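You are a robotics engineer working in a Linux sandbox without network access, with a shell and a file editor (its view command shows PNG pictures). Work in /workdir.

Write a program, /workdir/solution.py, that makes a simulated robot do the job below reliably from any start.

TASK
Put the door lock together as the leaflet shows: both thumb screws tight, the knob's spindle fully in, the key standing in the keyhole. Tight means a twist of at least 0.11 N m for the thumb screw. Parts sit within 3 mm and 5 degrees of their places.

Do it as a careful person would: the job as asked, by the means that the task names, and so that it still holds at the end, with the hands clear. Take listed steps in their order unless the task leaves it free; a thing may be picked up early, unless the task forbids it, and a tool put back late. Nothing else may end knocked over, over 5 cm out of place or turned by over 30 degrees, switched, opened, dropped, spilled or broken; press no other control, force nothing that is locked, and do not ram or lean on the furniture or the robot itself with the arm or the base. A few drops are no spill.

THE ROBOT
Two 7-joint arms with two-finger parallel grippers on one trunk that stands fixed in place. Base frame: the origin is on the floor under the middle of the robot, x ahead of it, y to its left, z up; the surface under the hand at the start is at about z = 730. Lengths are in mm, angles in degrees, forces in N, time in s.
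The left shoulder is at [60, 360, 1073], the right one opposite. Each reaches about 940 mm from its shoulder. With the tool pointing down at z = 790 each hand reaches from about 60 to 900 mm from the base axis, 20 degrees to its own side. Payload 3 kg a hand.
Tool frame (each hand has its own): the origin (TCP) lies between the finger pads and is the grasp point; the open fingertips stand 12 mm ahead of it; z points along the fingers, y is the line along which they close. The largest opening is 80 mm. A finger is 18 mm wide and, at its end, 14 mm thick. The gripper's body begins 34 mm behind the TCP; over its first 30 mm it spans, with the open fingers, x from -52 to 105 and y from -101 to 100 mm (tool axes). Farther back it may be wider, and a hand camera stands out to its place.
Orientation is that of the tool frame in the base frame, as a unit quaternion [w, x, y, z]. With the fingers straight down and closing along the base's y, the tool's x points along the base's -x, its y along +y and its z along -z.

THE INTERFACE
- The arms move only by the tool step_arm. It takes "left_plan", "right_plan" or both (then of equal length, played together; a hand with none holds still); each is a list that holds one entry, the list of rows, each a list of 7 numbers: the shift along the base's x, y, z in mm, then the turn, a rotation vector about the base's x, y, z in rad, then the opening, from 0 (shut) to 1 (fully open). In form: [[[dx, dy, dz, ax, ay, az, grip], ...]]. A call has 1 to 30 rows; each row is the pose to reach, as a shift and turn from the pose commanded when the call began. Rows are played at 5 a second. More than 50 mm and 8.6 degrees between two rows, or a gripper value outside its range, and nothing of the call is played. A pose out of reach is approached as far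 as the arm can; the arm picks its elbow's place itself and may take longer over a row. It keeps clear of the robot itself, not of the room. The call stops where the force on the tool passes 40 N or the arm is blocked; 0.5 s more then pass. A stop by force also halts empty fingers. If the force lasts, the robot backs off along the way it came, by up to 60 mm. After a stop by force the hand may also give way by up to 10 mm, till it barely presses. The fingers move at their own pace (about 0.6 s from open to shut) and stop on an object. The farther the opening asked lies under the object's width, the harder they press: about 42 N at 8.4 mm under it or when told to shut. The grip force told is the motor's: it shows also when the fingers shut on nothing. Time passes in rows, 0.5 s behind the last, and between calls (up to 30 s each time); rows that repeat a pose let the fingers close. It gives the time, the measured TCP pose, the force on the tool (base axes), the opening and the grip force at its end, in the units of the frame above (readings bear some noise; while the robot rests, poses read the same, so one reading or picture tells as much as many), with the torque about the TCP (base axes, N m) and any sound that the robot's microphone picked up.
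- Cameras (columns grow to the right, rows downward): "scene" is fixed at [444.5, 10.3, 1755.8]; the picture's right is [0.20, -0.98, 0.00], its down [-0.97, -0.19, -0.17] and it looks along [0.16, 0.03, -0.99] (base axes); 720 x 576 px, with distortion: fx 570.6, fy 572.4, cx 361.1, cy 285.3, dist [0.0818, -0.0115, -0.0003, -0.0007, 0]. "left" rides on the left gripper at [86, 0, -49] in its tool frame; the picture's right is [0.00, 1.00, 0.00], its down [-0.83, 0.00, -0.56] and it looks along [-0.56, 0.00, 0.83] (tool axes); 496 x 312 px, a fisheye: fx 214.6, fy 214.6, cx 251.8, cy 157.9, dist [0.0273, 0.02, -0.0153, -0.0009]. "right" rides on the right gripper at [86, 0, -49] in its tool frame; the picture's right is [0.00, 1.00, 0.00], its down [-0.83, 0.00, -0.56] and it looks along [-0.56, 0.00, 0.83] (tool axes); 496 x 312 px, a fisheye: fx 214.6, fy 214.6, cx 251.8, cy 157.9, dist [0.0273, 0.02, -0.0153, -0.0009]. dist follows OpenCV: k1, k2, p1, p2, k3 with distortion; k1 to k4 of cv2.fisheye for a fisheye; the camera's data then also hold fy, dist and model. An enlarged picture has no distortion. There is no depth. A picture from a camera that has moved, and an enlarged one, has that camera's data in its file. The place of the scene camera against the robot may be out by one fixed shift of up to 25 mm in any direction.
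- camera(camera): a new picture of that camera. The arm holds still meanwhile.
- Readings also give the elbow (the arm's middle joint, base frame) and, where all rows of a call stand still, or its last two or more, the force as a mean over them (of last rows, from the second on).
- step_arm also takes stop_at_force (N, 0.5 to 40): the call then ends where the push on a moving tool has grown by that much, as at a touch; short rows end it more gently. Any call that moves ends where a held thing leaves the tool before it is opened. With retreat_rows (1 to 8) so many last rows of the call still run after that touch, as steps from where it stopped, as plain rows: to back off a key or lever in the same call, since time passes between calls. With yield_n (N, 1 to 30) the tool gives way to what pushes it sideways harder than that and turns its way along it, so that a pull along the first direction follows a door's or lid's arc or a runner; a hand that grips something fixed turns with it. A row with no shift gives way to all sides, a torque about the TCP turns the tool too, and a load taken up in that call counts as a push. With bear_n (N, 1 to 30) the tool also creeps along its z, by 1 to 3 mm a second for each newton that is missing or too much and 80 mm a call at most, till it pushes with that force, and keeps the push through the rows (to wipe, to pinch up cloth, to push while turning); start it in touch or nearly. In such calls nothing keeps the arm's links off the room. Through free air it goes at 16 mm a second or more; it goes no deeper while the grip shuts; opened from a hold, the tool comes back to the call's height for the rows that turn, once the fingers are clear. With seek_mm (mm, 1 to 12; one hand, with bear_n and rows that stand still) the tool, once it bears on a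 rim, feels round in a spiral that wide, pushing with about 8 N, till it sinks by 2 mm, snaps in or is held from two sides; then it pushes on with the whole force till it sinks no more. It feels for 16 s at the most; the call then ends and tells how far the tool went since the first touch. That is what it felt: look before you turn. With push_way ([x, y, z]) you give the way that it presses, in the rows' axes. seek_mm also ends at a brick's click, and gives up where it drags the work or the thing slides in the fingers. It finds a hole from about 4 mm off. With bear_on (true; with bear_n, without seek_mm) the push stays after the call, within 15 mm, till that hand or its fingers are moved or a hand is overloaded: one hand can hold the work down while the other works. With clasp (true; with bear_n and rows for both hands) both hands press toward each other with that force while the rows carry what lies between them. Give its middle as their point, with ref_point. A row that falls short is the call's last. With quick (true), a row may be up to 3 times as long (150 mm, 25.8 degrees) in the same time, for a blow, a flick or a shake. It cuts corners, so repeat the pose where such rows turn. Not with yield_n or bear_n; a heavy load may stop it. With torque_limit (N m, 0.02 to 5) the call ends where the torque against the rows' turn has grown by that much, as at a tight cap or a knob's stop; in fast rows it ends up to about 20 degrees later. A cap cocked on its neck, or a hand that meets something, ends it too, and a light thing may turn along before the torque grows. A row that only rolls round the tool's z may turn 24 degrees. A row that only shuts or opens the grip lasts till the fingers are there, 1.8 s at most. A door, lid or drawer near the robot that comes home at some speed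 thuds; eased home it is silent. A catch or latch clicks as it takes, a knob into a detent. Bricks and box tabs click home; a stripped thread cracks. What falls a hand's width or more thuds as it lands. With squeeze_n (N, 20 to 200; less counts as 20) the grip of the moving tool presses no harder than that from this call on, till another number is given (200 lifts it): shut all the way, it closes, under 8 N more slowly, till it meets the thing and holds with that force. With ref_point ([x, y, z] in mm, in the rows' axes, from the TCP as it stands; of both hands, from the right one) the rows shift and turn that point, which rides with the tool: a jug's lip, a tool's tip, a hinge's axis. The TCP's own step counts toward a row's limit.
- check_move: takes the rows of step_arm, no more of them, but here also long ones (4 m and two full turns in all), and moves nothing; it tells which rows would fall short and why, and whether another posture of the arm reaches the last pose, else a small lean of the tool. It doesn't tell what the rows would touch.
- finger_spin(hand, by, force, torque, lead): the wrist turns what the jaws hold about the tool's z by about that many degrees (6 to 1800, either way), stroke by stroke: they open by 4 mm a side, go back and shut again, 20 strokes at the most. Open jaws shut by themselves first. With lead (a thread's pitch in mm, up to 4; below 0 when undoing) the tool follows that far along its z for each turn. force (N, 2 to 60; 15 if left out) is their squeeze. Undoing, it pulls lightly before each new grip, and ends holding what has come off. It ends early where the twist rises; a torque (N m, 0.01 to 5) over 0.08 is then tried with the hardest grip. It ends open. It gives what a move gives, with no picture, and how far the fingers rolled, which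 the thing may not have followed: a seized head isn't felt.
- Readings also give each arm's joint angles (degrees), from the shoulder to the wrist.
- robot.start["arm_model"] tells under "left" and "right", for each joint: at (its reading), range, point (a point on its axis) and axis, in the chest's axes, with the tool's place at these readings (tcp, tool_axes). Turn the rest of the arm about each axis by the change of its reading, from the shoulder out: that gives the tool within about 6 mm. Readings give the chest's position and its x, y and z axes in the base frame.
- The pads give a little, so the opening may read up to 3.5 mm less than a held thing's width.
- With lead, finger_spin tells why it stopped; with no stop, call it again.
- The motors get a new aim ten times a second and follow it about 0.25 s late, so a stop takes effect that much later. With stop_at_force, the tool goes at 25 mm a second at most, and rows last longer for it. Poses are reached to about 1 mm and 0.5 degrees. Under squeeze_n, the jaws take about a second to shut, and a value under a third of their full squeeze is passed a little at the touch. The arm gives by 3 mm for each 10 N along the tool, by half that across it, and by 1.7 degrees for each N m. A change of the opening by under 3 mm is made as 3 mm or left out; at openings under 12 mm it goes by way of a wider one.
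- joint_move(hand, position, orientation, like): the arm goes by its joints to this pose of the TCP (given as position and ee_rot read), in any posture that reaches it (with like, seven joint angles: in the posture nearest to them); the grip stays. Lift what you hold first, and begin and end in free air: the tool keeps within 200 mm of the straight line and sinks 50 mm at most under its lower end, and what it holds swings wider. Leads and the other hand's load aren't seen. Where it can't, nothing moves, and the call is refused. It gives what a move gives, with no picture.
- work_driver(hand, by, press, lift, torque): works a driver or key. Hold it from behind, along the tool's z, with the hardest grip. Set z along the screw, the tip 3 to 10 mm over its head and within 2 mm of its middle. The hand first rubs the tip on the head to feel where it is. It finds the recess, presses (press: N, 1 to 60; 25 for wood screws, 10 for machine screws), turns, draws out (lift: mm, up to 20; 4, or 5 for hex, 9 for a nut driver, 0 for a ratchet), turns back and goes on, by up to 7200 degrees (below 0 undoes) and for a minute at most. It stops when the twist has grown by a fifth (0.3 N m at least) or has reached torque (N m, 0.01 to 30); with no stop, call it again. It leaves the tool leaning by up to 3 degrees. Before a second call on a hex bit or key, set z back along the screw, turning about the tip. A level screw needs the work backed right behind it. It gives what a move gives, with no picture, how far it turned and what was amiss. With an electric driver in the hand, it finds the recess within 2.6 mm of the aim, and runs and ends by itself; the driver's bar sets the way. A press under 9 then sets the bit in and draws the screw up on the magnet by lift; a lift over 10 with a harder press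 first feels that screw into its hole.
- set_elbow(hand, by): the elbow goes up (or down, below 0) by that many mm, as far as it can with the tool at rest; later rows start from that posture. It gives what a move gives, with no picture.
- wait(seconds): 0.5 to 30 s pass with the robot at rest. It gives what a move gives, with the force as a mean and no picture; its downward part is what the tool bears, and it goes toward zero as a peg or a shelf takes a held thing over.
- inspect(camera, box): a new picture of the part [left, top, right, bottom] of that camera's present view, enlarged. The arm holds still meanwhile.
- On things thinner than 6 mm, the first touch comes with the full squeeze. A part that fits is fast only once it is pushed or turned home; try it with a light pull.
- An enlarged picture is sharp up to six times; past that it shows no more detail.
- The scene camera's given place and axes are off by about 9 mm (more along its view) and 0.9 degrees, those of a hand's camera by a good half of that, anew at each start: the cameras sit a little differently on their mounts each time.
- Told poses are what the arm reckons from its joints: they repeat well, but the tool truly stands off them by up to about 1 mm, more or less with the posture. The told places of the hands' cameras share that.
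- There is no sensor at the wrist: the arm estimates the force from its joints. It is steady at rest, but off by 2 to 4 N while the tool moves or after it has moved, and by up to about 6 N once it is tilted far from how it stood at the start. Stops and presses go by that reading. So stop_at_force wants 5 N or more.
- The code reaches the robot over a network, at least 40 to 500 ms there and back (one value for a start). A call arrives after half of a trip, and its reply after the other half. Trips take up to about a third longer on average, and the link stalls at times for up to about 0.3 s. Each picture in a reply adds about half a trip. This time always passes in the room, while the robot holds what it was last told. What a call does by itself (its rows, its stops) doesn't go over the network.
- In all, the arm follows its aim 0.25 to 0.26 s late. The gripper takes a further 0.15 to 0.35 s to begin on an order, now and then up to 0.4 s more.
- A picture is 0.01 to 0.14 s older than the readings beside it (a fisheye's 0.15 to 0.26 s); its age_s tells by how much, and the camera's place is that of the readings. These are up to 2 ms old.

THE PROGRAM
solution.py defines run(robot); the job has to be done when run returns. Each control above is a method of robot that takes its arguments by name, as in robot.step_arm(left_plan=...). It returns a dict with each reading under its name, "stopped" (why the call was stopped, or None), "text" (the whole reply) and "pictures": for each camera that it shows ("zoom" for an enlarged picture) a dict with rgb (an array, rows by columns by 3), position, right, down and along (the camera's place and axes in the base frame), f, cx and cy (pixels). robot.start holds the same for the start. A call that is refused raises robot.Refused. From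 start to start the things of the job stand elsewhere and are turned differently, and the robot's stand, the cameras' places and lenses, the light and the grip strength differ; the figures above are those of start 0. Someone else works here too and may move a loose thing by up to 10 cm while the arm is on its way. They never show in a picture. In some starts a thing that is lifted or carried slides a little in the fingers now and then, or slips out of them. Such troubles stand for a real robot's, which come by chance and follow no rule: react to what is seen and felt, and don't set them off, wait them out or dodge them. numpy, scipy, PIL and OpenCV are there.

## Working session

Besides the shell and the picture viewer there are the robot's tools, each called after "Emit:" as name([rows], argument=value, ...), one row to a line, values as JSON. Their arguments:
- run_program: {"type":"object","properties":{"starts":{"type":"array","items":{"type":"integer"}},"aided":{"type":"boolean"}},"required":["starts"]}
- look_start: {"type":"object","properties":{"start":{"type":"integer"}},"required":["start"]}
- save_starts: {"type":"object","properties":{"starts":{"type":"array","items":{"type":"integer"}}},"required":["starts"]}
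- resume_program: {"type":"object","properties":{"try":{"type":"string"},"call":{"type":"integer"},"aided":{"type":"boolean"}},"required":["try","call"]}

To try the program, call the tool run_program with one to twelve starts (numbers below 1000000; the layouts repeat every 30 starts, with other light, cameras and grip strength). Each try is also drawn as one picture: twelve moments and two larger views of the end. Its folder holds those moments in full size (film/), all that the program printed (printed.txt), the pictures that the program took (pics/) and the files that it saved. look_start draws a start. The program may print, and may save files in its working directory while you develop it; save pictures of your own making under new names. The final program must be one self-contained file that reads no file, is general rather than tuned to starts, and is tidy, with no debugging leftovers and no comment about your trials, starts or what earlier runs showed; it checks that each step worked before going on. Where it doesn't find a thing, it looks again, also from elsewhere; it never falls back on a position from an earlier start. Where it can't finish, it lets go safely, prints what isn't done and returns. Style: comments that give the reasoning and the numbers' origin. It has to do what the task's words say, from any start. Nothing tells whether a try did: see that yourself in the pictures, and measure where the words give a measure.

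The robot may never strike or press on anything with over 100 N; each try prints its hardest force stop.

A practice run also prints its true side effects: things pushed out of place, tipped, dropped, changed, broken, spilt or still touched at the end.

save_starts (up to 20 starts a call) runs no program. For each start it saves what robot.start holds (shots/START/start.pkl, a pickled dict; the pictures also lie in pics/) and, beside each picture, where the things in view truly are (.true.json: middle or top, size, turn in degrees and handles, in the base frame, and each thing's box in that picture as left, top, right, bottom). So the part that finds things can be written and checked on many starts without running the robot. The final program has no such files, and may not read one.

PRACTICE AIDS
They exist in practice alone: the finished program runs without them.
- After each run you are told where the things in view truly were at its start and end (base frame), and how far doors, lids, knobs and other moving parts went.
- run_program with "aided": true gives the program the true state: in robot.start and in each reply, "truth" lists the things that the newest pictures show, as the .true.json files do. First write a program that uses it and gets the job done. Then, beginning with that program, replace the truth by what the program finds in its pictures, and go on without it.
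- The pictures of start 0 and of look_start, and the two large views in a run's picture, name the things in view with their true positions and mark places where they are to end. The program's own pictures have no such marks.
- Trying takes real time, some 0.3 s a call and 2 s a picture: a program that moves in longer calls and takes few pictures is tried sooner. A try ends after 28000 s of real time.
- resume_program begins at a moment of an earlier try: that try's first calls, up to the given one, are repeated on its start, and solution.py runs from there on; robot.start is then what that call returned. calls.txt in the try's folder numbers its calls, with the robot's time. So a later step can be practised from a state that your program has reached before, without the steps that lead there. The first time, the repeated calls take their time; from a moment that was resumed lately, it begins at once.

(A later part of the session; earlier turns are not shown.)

```bash
cd /workdir && cat dev/p3_models.py dev/p4_arm.py
```

```text
# ----------------------------------------------------------------------------
# The lock's parts, as measured in close pictures (to about 0.1 mm). Each has
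# its origin on its underside and its axes along the case's when it is in place.
# ----------------------------------------------------------------------------

FLOOR, RIM = 2.7, 20.5  # top of the case's floor and of its walls
PIVOT, SPRING_PIN, HUB, KEYHOLE = (-18, -13), (12, 12), (-36.05, 15.05), (8, -33)
BOSSES = (60.1, 10.55), (-60.1, -37.05)
GUIDE_PINS = (-8, 16.6), (-15, 34.5), (-15, 47.7), (-33.5, 31.6), (-58.7, 41.1)


def stadium(r, x, y0, y1):
    a = np.linspace(0, np.pi, 9)
    return np.r_[np.c_[x + r * np.cos(a), y1 + r * np.sin(a)], np.c_[x - r * np.cos(a), y0 - r * np.sin(a)]]


def keyhole(x, y):
    a = np.linspace(-2.55, 2.55, 13)
    return np.r_[np.c_[x - 3.8 * np.sin(a), y + 3.8 * np.cos(a)], [(x - 2.1, y - 13.2), (x + 2.1, y - 13.2)]]


CASE = Shape(grey=[
    prism([(76, -55), (76, -27.7), (73.2, -27.7), (73.2, -52.2), (-73.2, -52.2), (-73.2, 52.2), (73.2, 52.2),
           (73.2, 45.8), (76, 45.8), (76, 55), (-76, 55), (-76, -55)], 0, RIM),
    box(73.2, 76, 1.7, 22.4, 0, RIM), box(-74, 76, -53, 53, 0, FLOOR),
    *(lathe([(5.5, FLOOR), (5.5, 20.35)], *at, bore=2.5) for at in BOSSES),
    *(lathe([(2.6, FLOOR), (2.6, 21.25), (1.6, 24.25)], *at, n=14) for at in (PIVOT, SPRING_PIN)),
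    *(lathe([(2, FLOOR), (2, 10.8), (1, 13.8)], *at, n=14) for at in GUIDE_PINS),
    lathe([(11.8, FLOOR), (11.8, 6.15)], *HUB, bore=9.55, n=24),
    lathe([(5.35, FLOOR), (5.35, 5.75)], *KEYHOLE, bore=3.7)])

DEAD_BOLT = Shape(
    brass=[box(22.2, 60, -13.7, 13.7, 0, 14.8), box(38, 44.1, -18, -13.7, 0, 11.9)],
    grey=[prism(rect(-58, 22.2, -10, 10), 0, 2.85, rect(-49.4, -32, -3.3, 3.3)),
          lathe([(2.4, 2.85), (2.4, 11.55), (1.4, 14.55)], n=14)])

LEVER = Shape(brass=[prism(
    [(-6.9, 5.9), (30.3, 10.9), (60, 10.9), (60, -10.9), (36, -10.9), (24, -4.9), (12.2, -7.4), (-6.9, -4.9)],
    0, 2.85, circle(3.2, n=16),
    [(42.5, -3.35), (50.5, -3.35), (50.5, -6.6), (55.25, -6.6), (55.25, 6.6), (50.5, 6.6), (50.5, 3.35), (42.5, 3.35)])])

LATCH_BOLT = Shape(
    brass=[placed(pose(roll=90), prism([(0, 0), (36.2, 0), (36.2, 2.3), (25.1, 14.4), (0, 14.4)], -11, 11)),
           box(14.9, 19.8, -14.9, -11, 0, 11.5)],
    grey=[prism([(-108, 10.9), (-108, -6.7), (-101.3, -6.7), (-101.3, 3.3), (0, 3.3), (0, 10.9)], 0, 8.6)])

FOLLOWER = Shape(brass=[
    prism(circle(8.9, n=24), 0, 16.7, rect(-4.67, 4.67, -4.67, 4.67)),
    placed(pose(yaw=23.2), prism(np.r_[stadium(2.5, 0, 0, 18.3)[:9], [(-2.5, 7.9), (2.5, 7.9)]], 4.25, 10))])

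SPRING = Shape(grey=[
    lathe([(5.75, 0.5), (5.75, 14.1)], bore=4.1),
    rod((-3.4, -4.7, 1.5), (-23.65, 0.7, 1.5), 0.85), rod((5.7, 3, 2.9), (37.8, 16, 2.9), 0.85)])

COVER = Shape(
    brass=[prism(rect(-73, 73, -51.9, 51.9), 3, 3.05, rect(-72.25, 72.25, -51.15, 51.15)),
           lathe([(16.1, 3), (16.1, 3.7), (13, 5.27), (12.6, 5.3), (12.6, 11.4), (11.6, 13.8)], *HUB, bore=6.4, n=24),
           prism(stadium(7.5, 8, -43, -32.1), 3, 3.25, keyhole(*KEYHOLE))],
    grey=[prism(rect(-75.8, 75.8, -54.8, 54.8), 0, 3, *(circle(3.25, *at, 14) for at in (PIVOT, SPRING_PIN)),
                *(circle(3, *at, 14) for at in BOSSES))])

SCREW = Shape(brass=[lathe([(1.6, 0), (2.4, 1), (2.4, 10)], n=14), lathe([(7.9, 10), (7.9, 19), (7.1, 20)])])

KNOB = Shape(
    brass=[lathe([(11, 28.5), (11, 31), (8.9, 32.7), (7.7, 40), (11, 42), (17.2, 45), (20.3, 49), (22.4, 53),
                  (23.1, 57), (22.4, 61), (20.7, 65), (17.5, 68), (13.2, 71), (3, 73.6)], n=24)],
    grey=[box(-4, 4, -4, 4, 0, 28.5)])

KEY = Shape(grey=[
    lathe([(3, 0), (3, 43.3), (4.5, 44.5), (4.5, 46), (3, 47.2), (3, 50.5)], n=14),
    box(-1.5, 1.5, -12, -2.5, 5, 15),
    placed(pose(z=63.1, pitch=90), prism(circle(13.2), -1.8, 1.8, circle(8.2)))])

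# What else stands on the table.
LEVER_HOLDER = Shape(wood=[box(-85, 85, -45, 45, 0, 8), *(box(x - 4, x + 4, -33, 30, 8, 20) for x in (-55, 0, 55))])
COVER_HOLDER = Shape(wood=[box(-60, 60, -40, 40, 0, 6), *(box(x - 4, x + 4, -35, 35, 6, 18) for x in (-45, 45))])
SCREW_HOLDER = Shape(wood=[prism(rect(-100, 100, -30, 30), 0, 36, circle(6.5, 75), keyhole(15, 0))])
LEAFLET = Shape(grey=[placed(pose(roll=90), prism([(0, 0), (193, 0), (96, 265)], -210, 210))])


# ----------------------------------------------------------------------------
# The arms.
# ----------------------------------------------------------------------------

DOWN = pose(pitch=180)  # fingers down, the camera on the robot's side
OPEN, TIP = 80.0, 12.0  # the widest opening; how far the fingertips stand ahead of the TCP
# The finger at +y as its own camera sees it, from the pad's face: pad, tip and shank.
FINGER = [loft([(rect(-8.85, 8.85, 0, 9.5), -5.05), (rect(-7.9, 7.9, 0, 9.75), 10.95)]),
          loft([(rect(-8.85, 8.85, 9.5, 14.45), -5.05), (rect(-7.9, 7.9, 9.75, 14.65), 10.95)]),
          loft([(rect(-10.8, 10.8, 17.2, 25.1), -22.1), (rect(-8.35, 8.35, 7.05, 15.85), -5.05)])]
# What a finger hides, with a millimetre to spare.
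FINGER_SHADE = Shape(grey=[loft([(rect(-12, 12, 10, 27), -40), (rect(-12, 12, 10, 27), -22),
                                 (rect(-10, 10, 4, 17), -6.2)]), box(-9.7, 9.7, -0.3, 15.5, -6.2, 11.8)])
PALM = Shape(grey=[box(-15, 15, -100, 100, -45, -34.1)])


def cloud(spacing, *levels):
    """Points throughout the solid through these (x0, x1, y0, y1, z) levels."""
    points = []
    for a, b in zip(levels, levels[1:]):
        for x0, x1, y0, y1, z in np.linspace(a, b, int(abs(a[4] - b[4]) / spacing / 2) + 2):
            x, y = np.meshgrid(*(np.linspace(lo, hi, int((hi - lo) / spacing) + 2) for lo, hi in ((x0, x1), (y0, y1))))
            points.append(np.c_[x.ravel(), y.ravel(), np.full(x.size, z)])
    return np.vstack(points)


# For keeping clear of things: a finger, and the palm, plug, camera and wrist behind it.
FINGER_POINTS = cloud(2.4, (-9, 9, 0, 14.6, TIP), (-9, 9, 0, 15.9, -5), (-11, 11, 12, 26, -22))
HAND_POINTS = np.vstack([cloud(9, (-16, 16, -104, 104, -34), (-32, 32, -104, 104, -70), (-32, 32, -104, 104, -100)),
                         cloud(9, (-54, -30, -22, 22, -42), (-54, -30, -22, 22, -88)),
                         cloud(9, (73, 116, -18, 18, -47), (30, 116, -18, 18, -88)),
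                         cloud(18, (-50, 50, -50, 50, -100), (-70, 70, -70, 70, -170), (-70, 70, -70, 70, -260))])


class Trouble(Exception):
    """A step did not go as planned."""


def hand_at(point, heading, lean=0.0):
    """Fingers down at that point, turned to heading; a lean about the closing line lifts the camera's side."""
    return pose(*point, heading, 180 + lean)


def raised(T, by):
    return pose(z=by) @ T


def finger_poses(width):
    return pose(y=width / 2), pose(yaw=180) @ pose(y=width / 2)


def finger_points(width):
    return np.vstack([apply(T, FINGER_POINTS) for T in finger_poses(width)])


def lean_and_heading(T):
    """A tool's orientation as a turn about the vertical followed by the shortest tilt (a rotation vector)."""
    axis = np.cross([0, 0, -1], T[:3, 2])
    tilt = axis / (norm(axis) + 1e-12) * (180 - tilt_of(T))
    return tilt, yaw_of(nudge(np.r_[0, 0, 0, -tilt]) @ T @ DOWN)


class Arm:
    def __init__(self, robot, name):
        self.robot, self.name, self.side = robot, name, 1 if name == "left" else -1
        self.lens = robot.start["pictures"][name]
        model = robot.start["arm_model"][name]
        self.shoulder = np.add(robot.start["chest position"], model["point"][0])
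        self.roll_middle = -self.side * abs(np.mean(model["range"][6]))
        self.mounting = np.eye(4)  # the camera's true place against the told one
        self.wood = None  # the table's hues in this camera
        self.bias = np.zeros(3)  # from the told TCP to the one that the pictures tell, which is steadier
        self.opening = OPEN  # as asked; width is what the fingers read
        self.load, self.hold = None, None  # the thing in the fingers, and its pose in the tool frame
        self.read(robot.start)

    def read(self, reply):
        w, x, y, z = reply[self.name + "_ee_rot"]
        self.T = pose(*(reply[self.name + "_position"] + self.bias))
        self.T[:3, :3] = Rotation.from_quat([x, y, z, w]).as_matrix()
        self.width = reply[self.name + "_grip_width"]
        self.force = np.array(reply[self.name + "_contact_force"], float)
        self.reply = reply
        if self.load:
            self.load.T = self.T @ self.hold

    def roll(self, T):
        """How far from the middle of its range the last joint stands for that pose."""
        azimuth = math.degrees(math.atan2(*(T[:3, 3] - self.shoulder)[1::-1]))
        return wrap(lean_and_heading(T)[1] - azimuth - self.roll_middle), azimuth

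    def spare(self, T):
        """By how many mm or degrees the pose is within reach. By the arm's model, the wrist lies
        207 mm behind the TCP and 88 mm beside the tool's axis, at most 719 mm from the shoulder."""
        offset = T[:3, 3] - 207 * T[:3, 2] - self.shoulder
        along = offset @ T[:3, 2]
        return min(719 - math.hypot(norm(offset - along * T[:3, 2]) - 88, along), 156 - abs(self.roll(T)[0]))

    def between(self, A, B, step=45.0):
        """Poses from A (left out) to B, at most step mm apart, turning the way that the last joint can."""
        (tilt_a, heading), (tilt_b, _) = lean_and_heading(A), lean_and_heading(B)
        turn = sum(self.roll(B)) - sum(self.roll(A))
        # A row may turn 8.6 degrees for its 50 mm; the first and last rows are halves, to ease in and out.
        length = max(norm(B[:3, 3] - A[:3, 3]), 5.6 * (abs(turn) + norm(tilt_b - tilt_a)))
        count = max(1, math.ceil(length / step))
        shares = np.r_[np.arange(0.5, count) / count, 1] if count > 1 else [1]
        return [nudge(np.r_[A[:3, 3] + s * (B[:3, 3] - A[:3, 3]), tilt_a + s * (tilt_b - tilt_a)])
                @ hand_at((0, 0, 0), heading + s * turn) for s in shares]

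    def play(self, poses, **options):
        """Runs through the poses; tells why it stopped early, if it did."""
        origin, poses = self.T, list(poses)
        while poses:
            rows = []
            while poses and len(rows) < 30 and not (rows and norm(rows[-1][3:6]) > 2.8):
                last = poses.pop(0)
                turn = Rotation.from_matrix(last[:3, :3] @ origin[:3, :3].T).as_rotvec()
                rows.append([float(v) for v in (*(last[:3, 3] - origin[:3, 3]), *turn, self.opening / OPEN)])
            self.read(self.robot.step_arm(**{self.name + "_plan": [rows]}, **options))
            if self.reply["stopped"]:
                return self.reply["stopped"]
            origin = last
        return None

    def go(self, *goals, step=45.0, **options):
        """Straight from goal to goal, with a row of rest at each, so that no corner is cut."""
        poses, start = [], self.T
        for goal in goals:
            if gap(start, goal, FINGER_POINTS[::50]) > 0.3:
                poses += self.between(start, goal, step) + [goal]
                start = goal
        return self.play(poses, **options)

    def shift(self, x=0.0, y=0.0, z=0.0, step=45.0, **options):
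        return self.go(pose(x, y, z) @ self.T, step=step, **options)

    def open_to(self, width):
        self.opening = min(width, OPEN)
        self.play([self.T] * 2)

    def window(self, middle, half):
        """An enlarged picture, given by its middle and half its width on the plane 1 ahead of the camera."""
        rays = middle + half * np.array([[-1, 0], [0, -1], [1, 0], [0, 1]])
        radius = np.linalg.norm(rays, axis=1, keepdims=True) + 1e-9
        angle, lens = np.arctan(radius), self.lens
        bent = angle * (1 + sum(k * angle ** (2 * n + 2) for n, k in enumerate(lens["dist"])))
        uv = rays / radius * bent * [lens["f"], lens["fy"]] + [lens["cx"], lens["cy"]]
        uv = np.clip(uv, 0, lens["rgb"].shape[1::-1])
        reply = self.robot.inspect(camera=self.name, box=[int(round(uv[k, k % 2])) for k in range(4)])
        view = View(reply["pictures"]["zoom"], self)
        self.bias += 0.3 * (view.tool[:3, 3] - self.T[:3, 3])
        self.T = view.tool
        view.blockers = [(PALM, self.T), *((FINGER_SHADE, self.T @ T) for T in finger_poses(self.width))]
        if self.load:
            self.load.T = self.T @ self.hold
        return view

    def look(self, points):
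        """An enlarged picture of these points of the room. Under a half width of 0.19 it gets no sharper."""
        local = apply(inv(self.T @ MOUNT @ self.mounting), points)
        rays = np.clip(local[:, :2] / np.maximum(local[:, 2:], 10), (-1.3, -0.9), (1.3, 0.9))
        low, high = rays.min(0), rays.max(0)
        return self.window(np.clip((low + high) / 2, (-1.1, -0.72), (1.1, 0.72)), max((high - low).max() / 2 + 0.03, 0.19))

    def own_view(self, view):
        """The view with the tool frame for its room."""
        own = copy.copy(view)
        own.told, own.blockers = MOUNT, [(shape, inv(view.tool) @ T) for shape, T in view.blockers]
        return own
```

```bash
cd /workdir && cat dev/p5_plan.py dev/p6_find.py
```

```text
# ----------------------------------------------------------------------------
# Planning: where the hand has room, and how each part can be taken.
# ----------------------------------------------------------------------------


class Grasp:
    """A tool pose in the part's frame, the width that it closes on, and how much it is disliked."""

    def __init__(self, T, width, cost=0.0):
        self.T, self.width, self.cost, self.leans = T, width, cost, tilt_of(T) < 175


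def pinches(spots, headings, leans=(0, 15, 30, 42, -15, -27)):
    """Grasps at spots (x, y, height of the fingertips, width, cost) for headings (degrees, cost).
    Leaning gains reach; the plug limits it to about 42 degrees, the camera to 27 the other way."""
    grasps = []
    for (x, y, tips, width, cost), (heading, extra), lean in itertools.product(spots, headings, leans):
        pad = hand_at((0, 0, 0), heading, lean) @ pose(z=-5)
        height = tips + TIP * math.cos(math.radians(lean)) + 9 * abs(math.sin(math.radians(lean)))
        grasps.append(Grasp(hand_at((x + pad[0, 3], y + pad[1, 3], height), heading, lean), width,
                            cost + extra + (lean != 0) * 3 + abs(lean) / 10))
    return grasps


class Kind:
    """A sort of thing. keys are the points that have to meet their places when it goes in,
    drops the heights over its seat at which it may be let go, turns the yaws that leave it the same.
    axis is where the upright cylinder stands by which it is held: the pads' grooves pull that straight."""

    def __init__(self, name, shape, grasps=(), keys=((0, 0, 0),), drops=(0,), turns=(0,), axis=None):
        self.name, self.shape, self.keys, self.drops, self.turns = name, shape, np.array(keys, float), drops, turns
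        self.axis = axis
        self.grasps = sorted(grasps, key=lambda grasp: grasp.cost)
        count = np.int32(np.linalg.norm(shape.edges[:, 1] - shape.edges[:, 0], axis=1) / 4) + 2
        skin = np.vstack([np.linspace(a, b, n) for (a, b), n in zip(shape.edges, count)])
        self.skin = skin[np.unique(np.rint(skin / 2), axis=0, return_index=True)[1]]


ALONG = (0, 0), (180, 1)  # closing across a long part, best with the camera over its tail
AROUND = [(heading, 0) for heading in range(0, 360, 15)]
KINDS = {kind.name: kind for kind in [
    Kind("case", CASE, pinches([(x, y, 7, 2.8, abs(x) / 20) for x in (0, 20, -20) for y in (-53.6, 53.6)],
                               [(0, 0), (180, 0)]), keys=CASE.points[::40]),
    # In the case only the bolts' noses can be reached; their heads serve for setting them elsewhere.
    Kind("dead bolt", DEAD_BOLT, pinches([(58.5, 0, 2, 27.4, 0), (60, 0, 2, 27.4, 1), (27, 0, 4.5, 27.4, 2),
                                          (-15, 0, 1.2, 20, 9)], ALONG), keys=[(-46, 0, 0), (46, 0, 0)]),
    Kind("lever", LEVER, pinches([(47, 0, -1.5, 21.8, 0), (52, 0, -1.5, 21.8, 1), (47, 0, 0.9, 21.8, 6)], ALONG),
         keys=[(0, 0, 0), (46, 0, 0)], drops=(0.5, 2.5)),
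    Kind("latch bolt", LATCH_BOLT, pinches([(34.5, 0, 1.5, 22, 0), (36, 0, 1.5, 22, 2), (4, 0, 2, 22, 2),
                                            (-40, 7.1, 1.5, 7.6, 5)], ALONG), keys=[(-67, 7, 0), (22, 0, 0)]),
    Kind("follower", FOLLOWER, pinches([(0, 0, 5, 17.8, 0), (0, 0, 9.8, 17.8, 1), (0, 0, 12.3, 17.8, 2)], AROUND),
         keys=[(0, -3, 0), (0, 3, 0)], drops=(0, 1.5), axis=(0, 0)),
    Kind("spring", SPRING, pinches([(0, 0, 5, 11.5, 0), (0, 0, 7.5, 11.5, 1), (0, 0, 9.5, 11.5, 2)], AROUND),
         keys=[(-4, 0, 0), (4, 0, 0)], drops=(0.5, 2, 4), axis=(0, 0)),
    # The rose is 39 mm from the cover's middle; closing along that line (at 67 degrees) bears the weight best.
    Kind("cover", COVER, pinches([(*HUB, 6.3, 25.2, 0)], [(67 + turn + off, abs(off) / 10) for turn in (0, 180)
                                                          for off in range(-45, 46, 15)]),
         keys=[(*at, 0) for at in (*BOSSES, PIVOT, SPRING_PIN)], axis=HUB),
    Kind("thumb screw", SCREW, pinches([(0, 0, 11.5, 15.8, 0)], AROUND, [0]), turns=range(0, 360, 30),
         axis=(0, 0)),
    Kind("knob", KNOB, [Grasp(hand_at((0, 0, 57), heading, lean) @ pose(z=-3.3), 46.2, (lean != 0) * 3 + abs(lean) / 10)
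                        for heading, _ in AROUND for lean in (0, 15, 30, 42, -15, -25, -32, -40)],
         keys=[(-2, 0, 0), (2, 0, 0)], turns=range(0, 360, 90)),
    Kind("key", KEY, pinches([(0, 0, 53, 3.6, 0)], [(90, 0), (-90, 0)]), keys=[(0, 0, 0), (0, -8, 5)]),
    Kind("lever holder", LEVER_HOLDER), Kind("cover holder", COVER_HOLDER), Kind("screw holder", SCREW_HOLDER),
    Kind("leaflet", LEAFLET)]}
LOOSE = "dead bolt", "latch bolt", "follower", "spring", "cover", "knob"  # parts that may be set aside


class Thing:
    def __init__(self, name, T):
        self.name, self.kind, self.shape, self.T = name, KINDS[name], KINDS[name].shape, T
        self.seat = None  # its pose in the case's frame, once it is in
        self.cell = 0.5 if self.shape.radius < 100 else 2.0
        self.mapped, self.first, self.maps = None, None, {}

    @property
    def middle(self):
        return apply(self.T, self.shape.middle)

    @property
    def points(self):
        return apply(self.T, self.kind.skin)

    def depth(self, points, margin):
        """How far the points would have to rise to pass over this thing grown sideways by margin."""
        if self.mapped is not self.T and (self.mapped is None or gap(self.mapped, self.T, self.kind.skin) > 0.2):
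            self.first, heights, _ = self.shape.relief(self.T, self.cell, border=22)
            self.mapped, self.maps = self.T, {0: heights}
        if margin not in self.maps:
            disc = cv2.getStructuringElement(cv2.MORPH_ELLIPSE, (2 * math.ceil(margin / self.cell) + 1,) * 2)
            self.maps[margin] = cv2.dilate(self.maps[0], disc)
        heights = self.maps[margin]
        i, j = (np.rint(points[:, :2] / self.cell).astype(int) - self.first).T
        over = (i >= 0) & (j >= 0) & (i < heights.shape[1]) & (j < heights.shape[0])
        return (heights[j[over], i[over]] - points[over, 2]).max(initial=-1e3)


class Move:
    """One arm takes a thing by a grasp, opened to opening, and lets go of it at goal (drop mm above it)."""

    def __init__(self, cost, arm, grasp, opening, goal=None, drop=0):
        self.cost, self.arm, self.grasp, self.opening, self.goal, self.drop = cost, arm, grasp, opening, goal, drop


class Bench:
    """The table and what is known to be on it."""

    def __init__(self, arms, table):
        self.arms, self.table, self.things = arms, table, []
        self.outline = None  # of the table top

    def all(self, name):
        return [thing for thing in self.things if thing.name == name]

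    def near(self, points, within, skip=()):
        low, high = points[:, :2].min(0), points[:, :2].max(0)
        return [thing for thing in self.things if thing not in skip and
                norm(thing.middle[:2] - np.clip(thing.middle[:2], low, high)) < thing.shape.radius + within]

    def depth(self, points, margin, skip=()):
        """How far the points would have to rise to clear the table and, by margin, all things but skip."""
        return max([self.table - points[:, 2].min()] +
                   [thing.depth(points, margin) for thing in self.near(points, margin, skip)])

    def inset(self, points):
        """How far the points lie inside the table's edge."""
        hull = cv2.convexHull(np.float32(points[:, :2]))[:, 0]
        return min(cv2.pointPolygonTest(self.outline, (float(x), float(y)), True) for x, y in hull)

    def room(self, T, width, skip, gaps):
        """(cost, opening) for a hand that comes straight down to T around skip, or None if there is no room.
        gaps are the spaces beside each pad to try; tight ones go with small margins and cost more."""
        if tilt_of(T) < 130:
            return None
        body = apply(T, HAND_POINTS)
        for cost, side, margin in zip((0, 1.5, 4), gaps, (4, 2, 1)):
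            if (self.depth(apply(T, finger_points(width + 2 * side)), margin, skip) < -0.75
                    and self.depth(body, 2 + 3 * margin, skip) < -1 - margin):
                return cost, width + 2 * side
        return None

    @staticmethod
    def strain(arm, T):
        """The cost of working near the end of the reach (infinite beyond it)."""
        spare = min(arm.spare(T), arm.spare(raised(T, 40)))
        return max(0.0, 15 - spare) / 2 if spare > 1 else math.inf

    def usable(self, thing):
        """The grasps whose fingers meet the thing, as it lies, at the meant faces only."""
        return [grasp for grasp in thing.kind.grasps if tilt_of(thing.T @ grasp.T) >= 130 and thing.depth(
            apply(thing.T @ grasp.T, np.r_[finger_points(grasp.width + 1.6), HAND_POINTS]), 0) < 0]

    def takes(self, thing, T, grasps, count=None):
        """Ways to take thing where it lies at T, the best first."""
        moves = []
        for grasp in grasps:
            strains = [self.strain(arm, T @ grasp.T) for arm in self.arms]
            room = min(strains) < math.inf and self.room(T @ grasp.T, grasp.width, [thing], (4.5, 3, 2))
            if room:
                moves += [Move(grasp.cost + room[0] + strain, arm, grasp, room[1])
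                          for arm, strain in zip(self.arms, strains) if strain < math.inf]
                if count and len(moves) >= count:
                    break
        return sorted(moves, key=lambda move: move.cost)

    def release(self, arm, thing, grasp, goal, drops, gone=()):
        """(cost, drop) of letting go of thing at goal, or None."""
        options = []
        for drop in drops:
            T = raised(goal, drop) @ grasp.T
            strain = self.strain(arm, T)
            room = strain < math.inf and self.room(T, grasp.width, [thing, *gone], (1.5, 1.2, 1))
            if room:
                options.append((strain + room[0] + 0.6 * drop, drop))
        return min(options, default=None)

    def cheapest(self, thing, takes, goals, drops, gone=()):
        """The best Move that ends at one of the goals, or None."""
        best = None
        for take in takes:
            for goal in goals:
                if best and take.cost >= best.cost:
                    return best
                release = self.release(take.arm, thing, take.grasp, goal, drops, gone)
                if release and (not best or take.cost + release[0] < best.cost):
                    best = Move(take.cost + release[0], take.arm, take.grasp, take.opening, goal, release[1])
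        return best

    def free_places(self, thing, rest, around):
        """Poses of thing, lying as rest says, with 12 mm of bare table about it; those near around first."""
        lying = pose(*-apply(rest, thing.shape.middle)[:2]) @ rest
        low, high = self.outline.reshape(-1, 2).min(0), self.outline.reshape(-1, 2).max(0)
        spots = np.mgrid[low[0]:high[0]:30, low[1]:high[1]:30].reshape(2, -1).T
        for x, y in spots[np.argsort(np.linalg.norm(spots - around[:2], axis=1))]:
            centre = np.array([[x, y, self.table + 1]])
            if self.inset(centre) > 25 and self.depth(centre, 20, [thing]) < 0:
                for yaw in range(0, 360, 45):
                    T = pose(x, y, self.table, yaw) @ lying
                    points = apply(raised(T, 1), thing.kind.skin)
                    shadow = points * [1, 1, 0] + [0, 0, self.table + 1]
                    if (self.inset(points) > 15 and self.depth(shadow, 12, [thing]) < 0
                            and not self.covers(thing, T)):
                        yield T

    def covers(self, thing, T):
        """Whether thing at T would lie over the middle of another."""
        hull = cv2.convexHull(np.float32(apply(T, thing.kind.skin)[:, :2]))
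        return any(cv2.pointPolygonTest(hull, tuple(map(float, other.middle[:2])), False) > 0
                   for other in self.things if other is not thing)

    def detour(self, thing, takes, around, onward):
        """The best Move to a free place on the table. onward(T) tells the cost of going on from there."""
        rests = [np.eye(4)] if tilt_of(thing.T) < 25 else [np.eye(4), pose(z=-self.table) @ thing.T]
        best = None
        for rest in rests:
            found = 0
            for T in itertools.islice(self.free_places(thing, rest, around), 400):
                later = onward(T) + norm(T[:2, 3] - around[:2]) / 100
                if later < (best.cost if best else math.inf):
                    move = self.cheapest(thing, takes[:16], [T], (0.5, 2.5))
                    if move and (not best or move.cost + later < best.cost):
                        best, move.cost = move, move.cost + later
                found += best is not None
                if found > 40:
                    break
        return best

    def route(self, thing, seats, takes=None):
        """(move, whether it ends at one of the seats): the way there, or else to a place for a better hold."""
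        grasps = [grasp for grasp in thing.kind.grasps if not (grasp.leans and thing.kind.axis)]
        takes = self.takes(thing, thing.T, self.usable(thing)) if takes is None else takes
        direct = self.cheapest(thing, [take for take in takes if not (take.grasp.leans and thing.kind.axis)],
                               seats, thing.kind.drops)
        if (direct and direct.cost < 9) or thing.name in ("thumb screw", "key"):
            return direct, True
        endings = []
        for grasp, arm in itertools.product(grasps, self.arms):
            ending = len(endings) < 24 and self.cheapest(thing, [Move(grasp.cost, arm, grasp, 0)], seats, thing.kind.drops)
            endings += [ending] if ending else []
        endings.sort(key=lambda ending: ending.cost)

        def onward(T):
            least = math.inf
            for ending in endings:
                cost = ending.cost + self.strain(ending.arm, T @ ending.grasp.T)
                room = cost < least and self.room(T @ ending.grasp.T, ending.grasp.width, [thing], (4.5, 3, 2))
                least = min(least, cost + room[0]) if room else least
            return least

        detour = self.detour(thing, takes, (thing.middle + seats[0][:3, 3]) / 2, onward) if endings else None
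        if detour and (not direct or detour.cost - takes[0].cost + 5 < direct.cost):
            return detour, False
        return direct, True

    def workplace(self, case):
        """(pose, loose things in the way) for the case: in both arms' reach, with room for the hand about it."""
        floor = cloud(12, (-80, 104, -59, 66, 1), (-80, 104, -59, 66, 1.1))  # the case, and fingers at the noses
        grips = np.array([(*at, 30) for at in (*BOSSES, HUB, KEYHOLE, (87, -13), (87, 34))])
        others = [thing for thing in self.things if thing is not case and thing.seat is None]
        # The palm passes 48 mm over the table and reaches 116 mm from the TCP.
        tall = [(thing, thing.points[thing.points[:, 2] > self.table + 48][::3, :2]) for thing in others]
        places = [case.T] + [pose(x, y, self.table, yaw) for x in range(540, 740, 12)
                             for y in range(-180, 181, 15) for yaw in range(0, 360, 30)]
        ranked = []
        for T in places:
            spare = min(798 - np.linalg.norm(apply(T, grips)[:, :2] - arm.shoulder[:2], axis=1).max() for arm in self.arms)
            if spare > 0:
                ranked.append((max(0, 30 - spare) / 3 + (T is not case.T) * (4 + norm(T[:2, 3] - case.T[:2, 3]) / 100), T))
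        best, takes = (math.inf, None, []), self.takes(case, case.T, case.kind.grasps)[:10]
        for cost, T in sorted(ranked, key=lambda entry: entry[0]):
            if cost >= best[0]:
                break
            cost += max(0, 20 - self.inset(apply(T, floor[:, :] * [0.95, 0.9, 1]))) ** 2 / 20
            cramped = {thing: max(0, 135 - cdist(apply(T, grips)[:, :2], top).min()) / 4 for thing, top in tall if len(top)}
            cost += sum(value for thing, value in cramped.items() if thing.name != "knob")
            if cost < best[0]:
                blocking = [thing for thing in self.near(apply(T, floor), 10, [case])
                            if thing in others and thing.depth(apply(T, floor), 8) > 0]
                blocking += [thing for thing, value in cramped.items() if thing.name == "knob" and value > 3]
                cost += sum(8 if thing.name in LOOSE else math.inf for thing in set(blocking))
                if cost < best[0] and (T is case.T or self.cheapest(case, takes, [T], [0], blocking)):
                    best = cost, T, list(dict.fromkeys(blocking))
        return best[1:]


# ----------------------------------------------------------------------------
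# Finding things on the table.
# ----------------------------------------------------------------------------

LEVEL = (2, 2, 0.7, 0.3, 0.3, 2)  # how far off a level thing may be where a chart puts it
ASKEW = (3, 3, 5, 6, 6, 2.5)  # and one that may lean on another
# The knob on its side rests on its dome and on the spindle's end.
KNOB_LYING = pose(z=23.1, pitch=70.5) @ pose(z=-57)
# How each thing usually lies: (pose over the table, how far off that may be).
USUAL = {"lever": [(pose(z=20), LEVEL)], "thumb screw": [(pose(z=27), LEVEL)], "key": [(pose(z=6), LEVEL)],
         "cover": [(pose(z=12), ASKEW), (pose(), LEVEL)], "knob": [(pose(), LEVEL), (KNOB_LYING, ASKEW)]}


def fill(chart, points, margin, value):
    """Allows or forbids the chart's cells within margin of the points' hull."""
    mask = np.zeros(chart.allowed.shape, np.uint8)
    hull = cv2.convexHull(np.int32(np.rint((points[:, :2] - chart.origin) / chart.CELL)))
    cv2.fillConvexPoly(mask, hull, 1)
    if margin:
        cv2.polylines(mask, [hull], True, int(margin > 0), 2 * round(abs(margin) / chart.CELL))
    chart.allowed[mask > 0] = value


def table_outline(chart):
    """The hull of the largest patch of wood."""
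    wood = chart.level(2)[-1, chart.PAD:-chart.PAD, chart.PAD:-chart.PAD]
    wood = cv2.morphologyEx(np.uint8(cv2.blur(np.float32(wood), (5, 5)) > 70), cv2.MORPH_OPEN, np.ones((9, 9)))
    patches = cv2.findContours(cv2.morphologyEx(wood, cv2.MORPH_CLOSE, np.ones((3, 3))), cv2.RETR_EXTERNAL,
                               cv2.CHAIN_APPROX_SIMPLE)[0]
    largest = max(map(cv2.contourArea, patches))
    cells = np.vstack([patch for patch in patches if cv2.contourArea(patch) > 0.3 * largest])
    return cv2.convexHull(np.float32(cells * chart.CELL + chart.origin))


def find_leaflet(chart):
    """The leaflet stands at the back and faces the robot; its foot is all that is needed."""
    foot = Shape(grey=[placed(pose(roll=90), prism([(0, 0), (11, 0), (11, 30)], -210, 210))])
    score, T = chart.candidates(foot, pose(), 1, 3, (-45, 45))[0]
    return score, measure(LEAFLET, T, chart.views, (3, 10, 0.1, 0.1, 0.1, 1), frame=T).T


def sightings(chart, bench, name, rests, count, skip=()):
    """(score, pose) of the likeliest places of a thing, the best first. The score adds
    the match in the chart to the share of its edges that the pictures themselves show."""
    shape, found = KINDS[name].shape, []
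    for rest, spread in rests:
        rolls = tilt_of(rest) < 5 and name in ("thumb screw", "knob")
        for match, T in chart.candidates(shape, rest, count, 3 if spread is ASKEW else 1, (0, 1 if rolls else 360)):
            others = [(other.shape, other.T) for other in bench.near(apply(T, shape.points), 20, skip)]
            fit = measure(shape, T, chart.views, spread, others)
            if spread is ASKEW:
                fit = measure(shape, fit.T, chart.views, np.multiply(spread, 0.4), others)
            found.append((match + fit.support, fit.T, match, fit.support))
    return sorted(found, key=lambda entry: -entry[0])
```

```bash
cd /workdir && cat dev/p7_job.py dev/hooks.py dev/e8.py dev/t1.py dev/all.sh
```

```text
# ----------------------------------------------------------------------------
# Handling.
# ----------------------------------------------------------------------------

SURE = 0.42  # a fit with less support than this is not trusted


class Hands:
    """Looks at things, takes them and puts them down."""

    def __init__(self, robot):
        self.robot = robot
        self.arms = [Arm(robot, "left"), Arm(robot, "right")]
        self.bench = Bench(self.arms, 730.0)
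        self.case = None

    # Getting about

    def park(self, arm):
        """Out of the other arm's way and out of its pictures."""
        goal = hand_at((470, arm.side * 480, 1060), -arm.side * 60)
        if gap(arm.T, goal, FINGER_POINTS) > 10:
            self.travel(arm, goal)

    def outline(self, arm):
        """Points of the hand and of its load, in the tool frame."""
        points = [HAND_POINTS, finger_points(arm.width)[::3], finger_points(max(arm.width, arm.opening))[::3]]
        return np.vstack(points + ([apply(arm.hold, arm.load.kind.skin)] if arm.load else []))

    def travel(self, arm, goal, opening=None):
        """Up, across and down to goal. A load stays low, so that it would not fall far."""
        points, skip = self.outline(arm), [arm.load]
        height = max(T[2, 3] + self.bench.depth(apply(T, points), 20, skip) + 15
                     for T in [arm.T, *arm.between(arm.T, goal, 15)])
        start, end = (raised(T, max(0, height - T[2, 3])) for T in (arm.T, goal))
        if opening:
            arm.opening = opening
        self.arrive(arm, goal, arm.go(start, end, goal, step=30 if arm.load else 45))

    def arrive(self, arm, goal, stopped):
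        if stopped or gap(arm.T, goal, FINGER_POINTS) > 4:
            raise Trouble(f"the {arm.name} hand did not get where it was sent ({stopped})")

    # Looking

    def occluders(self, thing):
        return [(other.shape, other.T) for other in self.bench.near(thing.points, 90, [thing])]

    def locate(self, thing, views, spread, tries=2):
        """Measures a thing anew; tells whether the views showed it."""
        fit = measure(thing.shape, thing.T, views, spread, self.occluders(thing), tries=tries)
        if fit.support > SURE:
            self.settle(thing, fit.T)
        return fit.support > SURE

    def settle(self, thing, T):
        thing.T = T
        if thing is self.case:
            for part in self.bench.things:
                if part.seat is not None:
                    part.T = T @ part.seat

    def check_hold(self, arm, views):
        """Measures how the load lies in the fingers. It can only slide and turn between the pads."""
        thing, own = arm.load, [arm.own_view(view) for view in views]
        fits = [measure(thing.shape, arm.hold, own, spread, frame=pose(z=6), tries=tries)
                for spread, tries in (((0.6, 0.4, 0.5, 0.6, 1.2, 1.2), 1), ((3, 0.7, 3, 1.5, 7, 4), 3))]
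        fit = fits[fits[1].support > fits[0].support + 0.06]
        if fit.support < SURE:
            raise Trouble(f"the {thing.name} does not show in the fingers")
        arm.hold, thing.T = fit.T, arm.T @ fit.T

    # Taking and putting

    def use(self, arm):
        for other in self.arms:
            if other is not arm:
                self.park(other)

    def trim(self, arm, goal, keys):
        """The pose next to goal that puts keys (tool frame) best. The arm moves in whole
        millimetres and half degrees, so the choice is among those steps from where it stands."""
        turn = np.rint(2 * twist(goal @ inv(arm.T))[3:]) / 2
        options = []
        for yaw in (0, -0.5, 0.5):
            T = pose(*arm.T[:3, 3]) @ nudge(np.r_[0, 0, 0, turn + [0, 0, yaw]]) @ pose(*-arm.T[:3, 3]) @ arm.T
            T = pose(*np.rint((apply(goal, keys) - apply(T, keys)).mean(0))) @ T
            options.append((np.square(apply(goal, keys) - apply(T, keys))[:, :2].sum() + 0.04 * abs(yaw), T))
        return min(options, key=lambda option: option[0])[1]

    def take(self, thing, move):
        """Looks at the thing from two heights on the way down, grips it and lifts it a little."""
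        arm, grasp = move.arm, move.grasp
        self.use(arm)
        goal = thing.T @ grasp.T
        low = max(28, thing.points[:, 2].max() + 8 + TIP - goal[2, 3])
        self.travel(arm, raised(goal, low + 85), min(OPEN, move.opening + 20))
        views = [arm.look(np.r_[thing.points - 10, thing.points + 10])]
        if not self.locate(thing, views, (3, 3, 0.7, 0.3, 0.3, 3), 3):
            raise Trouble(f"the {thing.name} is not where it was")
        self.travel(arm, raised(thing.T @ grasp.T, low))
        views.append(arm.look(thing.points))
        if not self.locate(thing, views, (1, 1, 1, 0.3, 0.3, 1.5)):
            raise Trouble(f"the {thing.name} is not where it was")
        goal = self.trim(arm, thing.T @ grasp.T, np.array([(0, -10, 8), (0, 10, 8)]))
        arm.opening = move.opening
        arm.play(arm.between(arm.T, raised(goal, low)) + [raised(goal, low)] * 3)
        stopped = arm.go(goal, step=5, stop_at_force=8)
        if stopped and arm.T[2, 3] > goal[2, 3] + 1.5:
            raise Trouble(f"the fingers met something on the way down to the {thing.name}")
        hold = inv(arm.T) @ thing.T
        arm.open_to(0)
        if not -4.5 < arm.width - grasp.width < 1.5 or arm.width < 0.2:
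            raise Trouble(f"the fingers closed to {arm.width:.1f} mm, not on the {thing.name}")
        # Closing has centred it between the pads.
        arm.load, arm.hold = thing, pose(y=-apply(hold @ grasp.T, [0, 0, 6])[1]) @ hold
        self.arrive(arm, raised(arm.T, 14), arm.shift(z=14, step=4))

    def hover(self, arm, goal):
        """How far over goal the load clears all that is under it."""
        return max(0, self.bench.depth(apply(goal, arm.load.kind.skin), 4, [arm.load]))

    def let_go(self, arm, width, side=1.5):
        arm.load = None
        arm.open_to(width + 2 * side)
        self.arrive(arm, raised(arm.T, 30), arm.shift(z=30, step=8))

    def set_down(self, move):
        """Puts the load on the table at the move's goal."""
        arm, thing = move.arm, move.arm.load
        self.travel(arm, raised(move.goal, 30) @ inv(arm.hold))
        self.check_hold(arm, [arm.look(thing.points)])
        goal = raised(move.goal, move.drop) @ inv(arm.hold)
        arm.go(raised(goal, 14))
        arm.go(raised(goal, -1), step=3, stop_at_force=7)
        thing.T = move.goal
        self.let_go(arm, move.grasp.width, 3)

    def insert(self, move, seat):
        """Lowers the load into its seat (a pose in the case's frame), still holding it."""
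        arm, thing, case = move.arm, move.arm.load, self.case

        def tool(height):
            return raised(case.T @ seat, height) @ inv(arm.hold)

        clear = self.hover(arm, case.T @ seat)
        self.travel(arm, tool(clear + 45))
        view = arm.look(case.points)
        self.check_hold(arm, [arm.look(thing.points)])
        self.locate(case, [view], (2, 2, 1, 0.15, 0.15, 1))
        self.arrive(arm, tool(clear + 4), arm.go(tool(clear + 4), step=15))
        view = arm.look(case.points)
        self.check_hold(arm, [arm.look(thing.points)])
        self.locate(case, [view], (0.4, 0.4, 0.4, 0.1, 0.1, 0.3))
        goal = self.trim(arm, tool(move.drop), apply(arm.hold, thing.kind.keys))
        arm.go(raised(goal, round(arm.T[2, 3] - goal[2, 3])))
        stopped = arm.go(goal, step=2, stop_at_force=6)
        view = arm.look(case.points)
        self.check_hold(arm, [arm.look(thing.points)])
        self.locate(case, [view], (0.6, 0.6, 0.4, 0.1, 0.1, 0.5))
        return stopped, twist(inv(case.T @ seat) @ thing.T)


# ---- dev only ----
import pickle, os, time
np.set_printoptions(precision=2, suppress=True, linewidth=200)
LOG = open('log.txt', 'w'); COUNT = [0]; CLOCK = [0]
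def log(*a):
    print(f'[{CLOCK[0]:.0f}s c{CALLS[0]}]', *a, file=LOG, flush=True)
CALLS = [0]
class Spy:
    def __init__(s, robot): s._r = robot; s.start = robot.start; s.Refused = robot.Refused
    def __getattr__(s, name):
        f = getattr(s._r, name)
        def g(**kw):
            r = f(**kw); CALLS[0] += 1; CLOCK[0] = r.get('t', CLOCK[0])
            if r.get('truth'): s.truth = r['truth']
            if r.get('stopped') or name in ('finger_spin',) or 'bear_n' in kw: log('  !', name, {k: v for k, v in kw.items() if 'plan' not in k}, r['text'].split('\nt:')[0][:400].replace('\n', ' | '))
            elif 'heard' in r['text'] or 'sound' in r['text']: log('  sound', [l for l in r['text'].split('\n') if 'heard' in l or 'sound' in l])
            return r
        return g
def name_of(shape): return next((k.name for k in KINDS.values() if k.shape is shape), 'other')
_measure = measure
def measure(shape, T, views, spread, others=(), frame=None, tries=2):
    fit = _measure(shape, T, views, spread, others, frame, tries)
    fr = pose(*apply(T, shape.middle)) if frame is None else frame
    COUNT[0] += 1
    sd = np.sqrt(np.diag(np.linalg.inv(fit.information + np.diag(1 / np.square(spread)))))
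    log(f'  fit {COUNT[0]} {name_of(shape)} {"hand" if views[0].told is MOUNT else ""} n{fit.count} s{fit.support:.2f} d', twist(inv(fr) @ fit.T @ inv(T) @ fr), 'sd', sd)
    v = views[-1]; im = cv2.resize(v.rgb[:, :, ::-1], None, fx=1.5, fy=1.5, interpolation=cv2.INTER_CUBIC)
    p, d = v.samples(shape, fit.T, others, 5)
    for q in v.pixels(apply(inv(v.camera) @ fit.T, p)): cv2.circle(im, tuple(np.int32(((q + .5) * 1.5 - .5) * 16)), 10, (255, 0, 255), -1, cv2.LINE_AA, 4)
    cv2.putText(im, f'{COUNT[0]} {name_of(shape)} {fit.support:.2f}', (5, 20), 0, 0.7, (255, 0, 0), 2)
    os.makedirs('fits', exist_ok=True); cv2.imwrite(f'fits/{COUNT[0]:03d}.jpg', im)
    return fit
def true_things(truth, table=730):
    names = {'lock case': 'case', 'lock lever': 'lever', 'square-holed follower': 'follower', 'latch spring': 'spring', 'lock cover': 'cover', 'door knob': 'knob', 'iron key': 'key'}
    out = []
    for t in truth:
        n = names.get(t['name'], t['name'])
        if n not in KINDS: continue
        sh = KINDS[n].shape; z = t['foot_top_z'][0]
        out.append(Thing(n, pose(*t['centre'][:2], z, t['yaw']) @ pose(*-sh.middle[:2])))
    return out
def fingers_shape(width): return Shape(grey=[placed(T,s) for T in finger_poses(width) for s in FINGER]+[box(-15,15,-100,100,-45,-34.1)])
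def run(robot):
    robot=Spy(robot); H=Hands(robot); B=H.bench
    B.things=true_things(pickle.load(open('/workdir/dev/truth0.pkl','rb'))); H.case=B.all('case')[0]
    B.outline=cv2.convexHull(np.float32([[520,-600],[520,600],[1100,600],[1100,-600]]))
    H.arms[0].mounting=nudge([3.99,-4.61,-2.84,-.2,.08,-.17]); H.arms[1].mounting=nudge([1.58,-2.61,1.8,.25,-.24,.03])
    B.arms=H.arms[:1]
    levers=B.all('lever')[::-1]
    steps=[(B.all('dead bolt')[0],pose(27.7,-13,FLOOR))]+[(l,pose(-18,-13,FLOOR+2.85*(k+1))) for k,l in enumerate(levers[:2])]+[(B.all('latch bolt')[0],pose(52.3,34.1,FLOOR)),(B.all('follower')[0],pose(*HUB,FLOOR)),(B.all('spring')[0],pose(*SPRING_PIN,FLOOR))]
    for thing,seat in steps:
        t=time.time()
        move=B.cheapest(thing,B.takes(thing,thing.T,B.usable(thing)),[H.case.T@seat],thing.kind.drops)
        if not move: log('no move',thing.name); continue
        log('==',thing.name,move.arm.name,'cost',move.cost,'grasp',move.grasp.T[:3,3],lean_and_heading(move.grasp.T),move.opening,move.drop,round(time.time()-t,1))
        try:
            H.take(thing,move); log('width',move.arm.width)
            log('insert',H.insert(move,seat),move.arm.force)
            H.let_go(move.arm,move.grasp.width)
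            thing.T=H.case.T@seat; thing.seat=seat
            v=move.arm.look(H.case.points); H.locate(H.case,[v],(.6,.6,.5,.1,.1,.5))
            H.locate(thing,[move.arm.look(thing.points)],(1,1,1,1,1,2)); thing.seat=inv(H.case.T)@thing.T
            log('seated',twist(inv(seat)@thing.seat))
        except Trouble as e:
            log('TROUBLE',e); return
exec(open('/workdir/dev/lib.py').read())
def fingers(width): return Shape(grey=[placed(T,s) for T in finger_poses(width) for s in FINGER]+[box(-15,15,-100,100,-45,-34.1)])
def solve(arm,obs,T0):
    # obs: (view, fit, frame, moving)
    old=arm.mounting
    roots=[]
    for v,f,fr,mv in obs:
        floor=np.diag(np.square([.15,.15,.15,.05,.05,.05] if mv else [.05,.05,.05,.03,.03,.03]))
        roots.append(np.linalg.cholesky(np.linalg.inv(np.linalg.inv(f.information+1e-3*np.eye(6))+floor)).T)
    def res(x):
        r=[x[:6]/[4,4,7,.35,.35,.35],x[6:]/[50,50,50,.15,.15,20]]
        for (v,f,fr,mv),root in zip(obs,roots):
            T=pose(*T0[:3,3])@nudge(x[6:])@pose(yaw=yaw_of(T0)) if mv else np.eye(4)
            seen=v.told@old@inv(v.told@nudge(x[:6]))@T
            r.append(root@twist(inv(fr)@seen@inv(f.T)@fr))
        return np.concatenate(r)
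    s=least_squares(res,np.r_[twist(old),np.zeros(6)],loss='soft_l1')
    return s.x,np.sqrt(np.diag(np.linalg.inv(s.jac.T@s.jac))),s.fun[12:].reshape(-1,6)
ims=[]
for n in map(int,sys.argv[1:]):
    D=pickle.load(open(f'runs/014_start{n}/cal.pkl','rb')); C=D['case']
    for h,name in enumerate(('left','right')):
        arm=fakearm(name); PV=[];CV=[]
        for p in D[name]:
            v=View(p,arm); v.w=p['width']
            if p['tag']=='pads': v.told=MOUNT; PV.append(v)
            else: v.blockers=[(PALM,v.tool),*((FINGER_SHADE,v.tool@T) for T in finger_poses(v.w))]; CV.append(v)
        t=time.time()
        for spread in ((3.5,3.5,7,.3,.3,.3),(1,1,1.5,.3,.3,.3)):
            po=[(v,measure(fingers(v.w),np.eye(4),[v],spread,frame=MOUNT),MOUNT,False) for v in PV]
            x,sd,r=solve(arm,po,C); arm.mounting=nudge(x[:6])
            print(n,name,'pads',x[:6],sd[:6],[round(o[1].support,2) for o in po],round(time.time()-t,1))
        print(r)
        fr=pose(*apply(C,CASE.middle))
        co=[(v,measure(CASE,C,[v],(2,2,2,.5,.5,1)),fr,True) for v in CV]
        x,sd,r=solve(arm,co,C); print('   case',x,sd[:6],[round(o[1].support,2) for o in co]); 
        xc=x
        x,sd,r=solve(arm,co+po,C); print('   both',x,sd[:6]); print(r)
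        print('   pad place by case calib', twist(MOUNT@nudge(xc[:6])@inv(arm.mounting)@inv(MOUNT)))
        ims.append(draw(PV[1],[(fingers(PV[1].w),np.eye(4))],1))
cv2.imwrite('out/a.png',montage(ims,4))
#!/bin/bash
cd /workdir; dev/mk.sh $(ls dev/p[1-9]_*.py) "$@"
```

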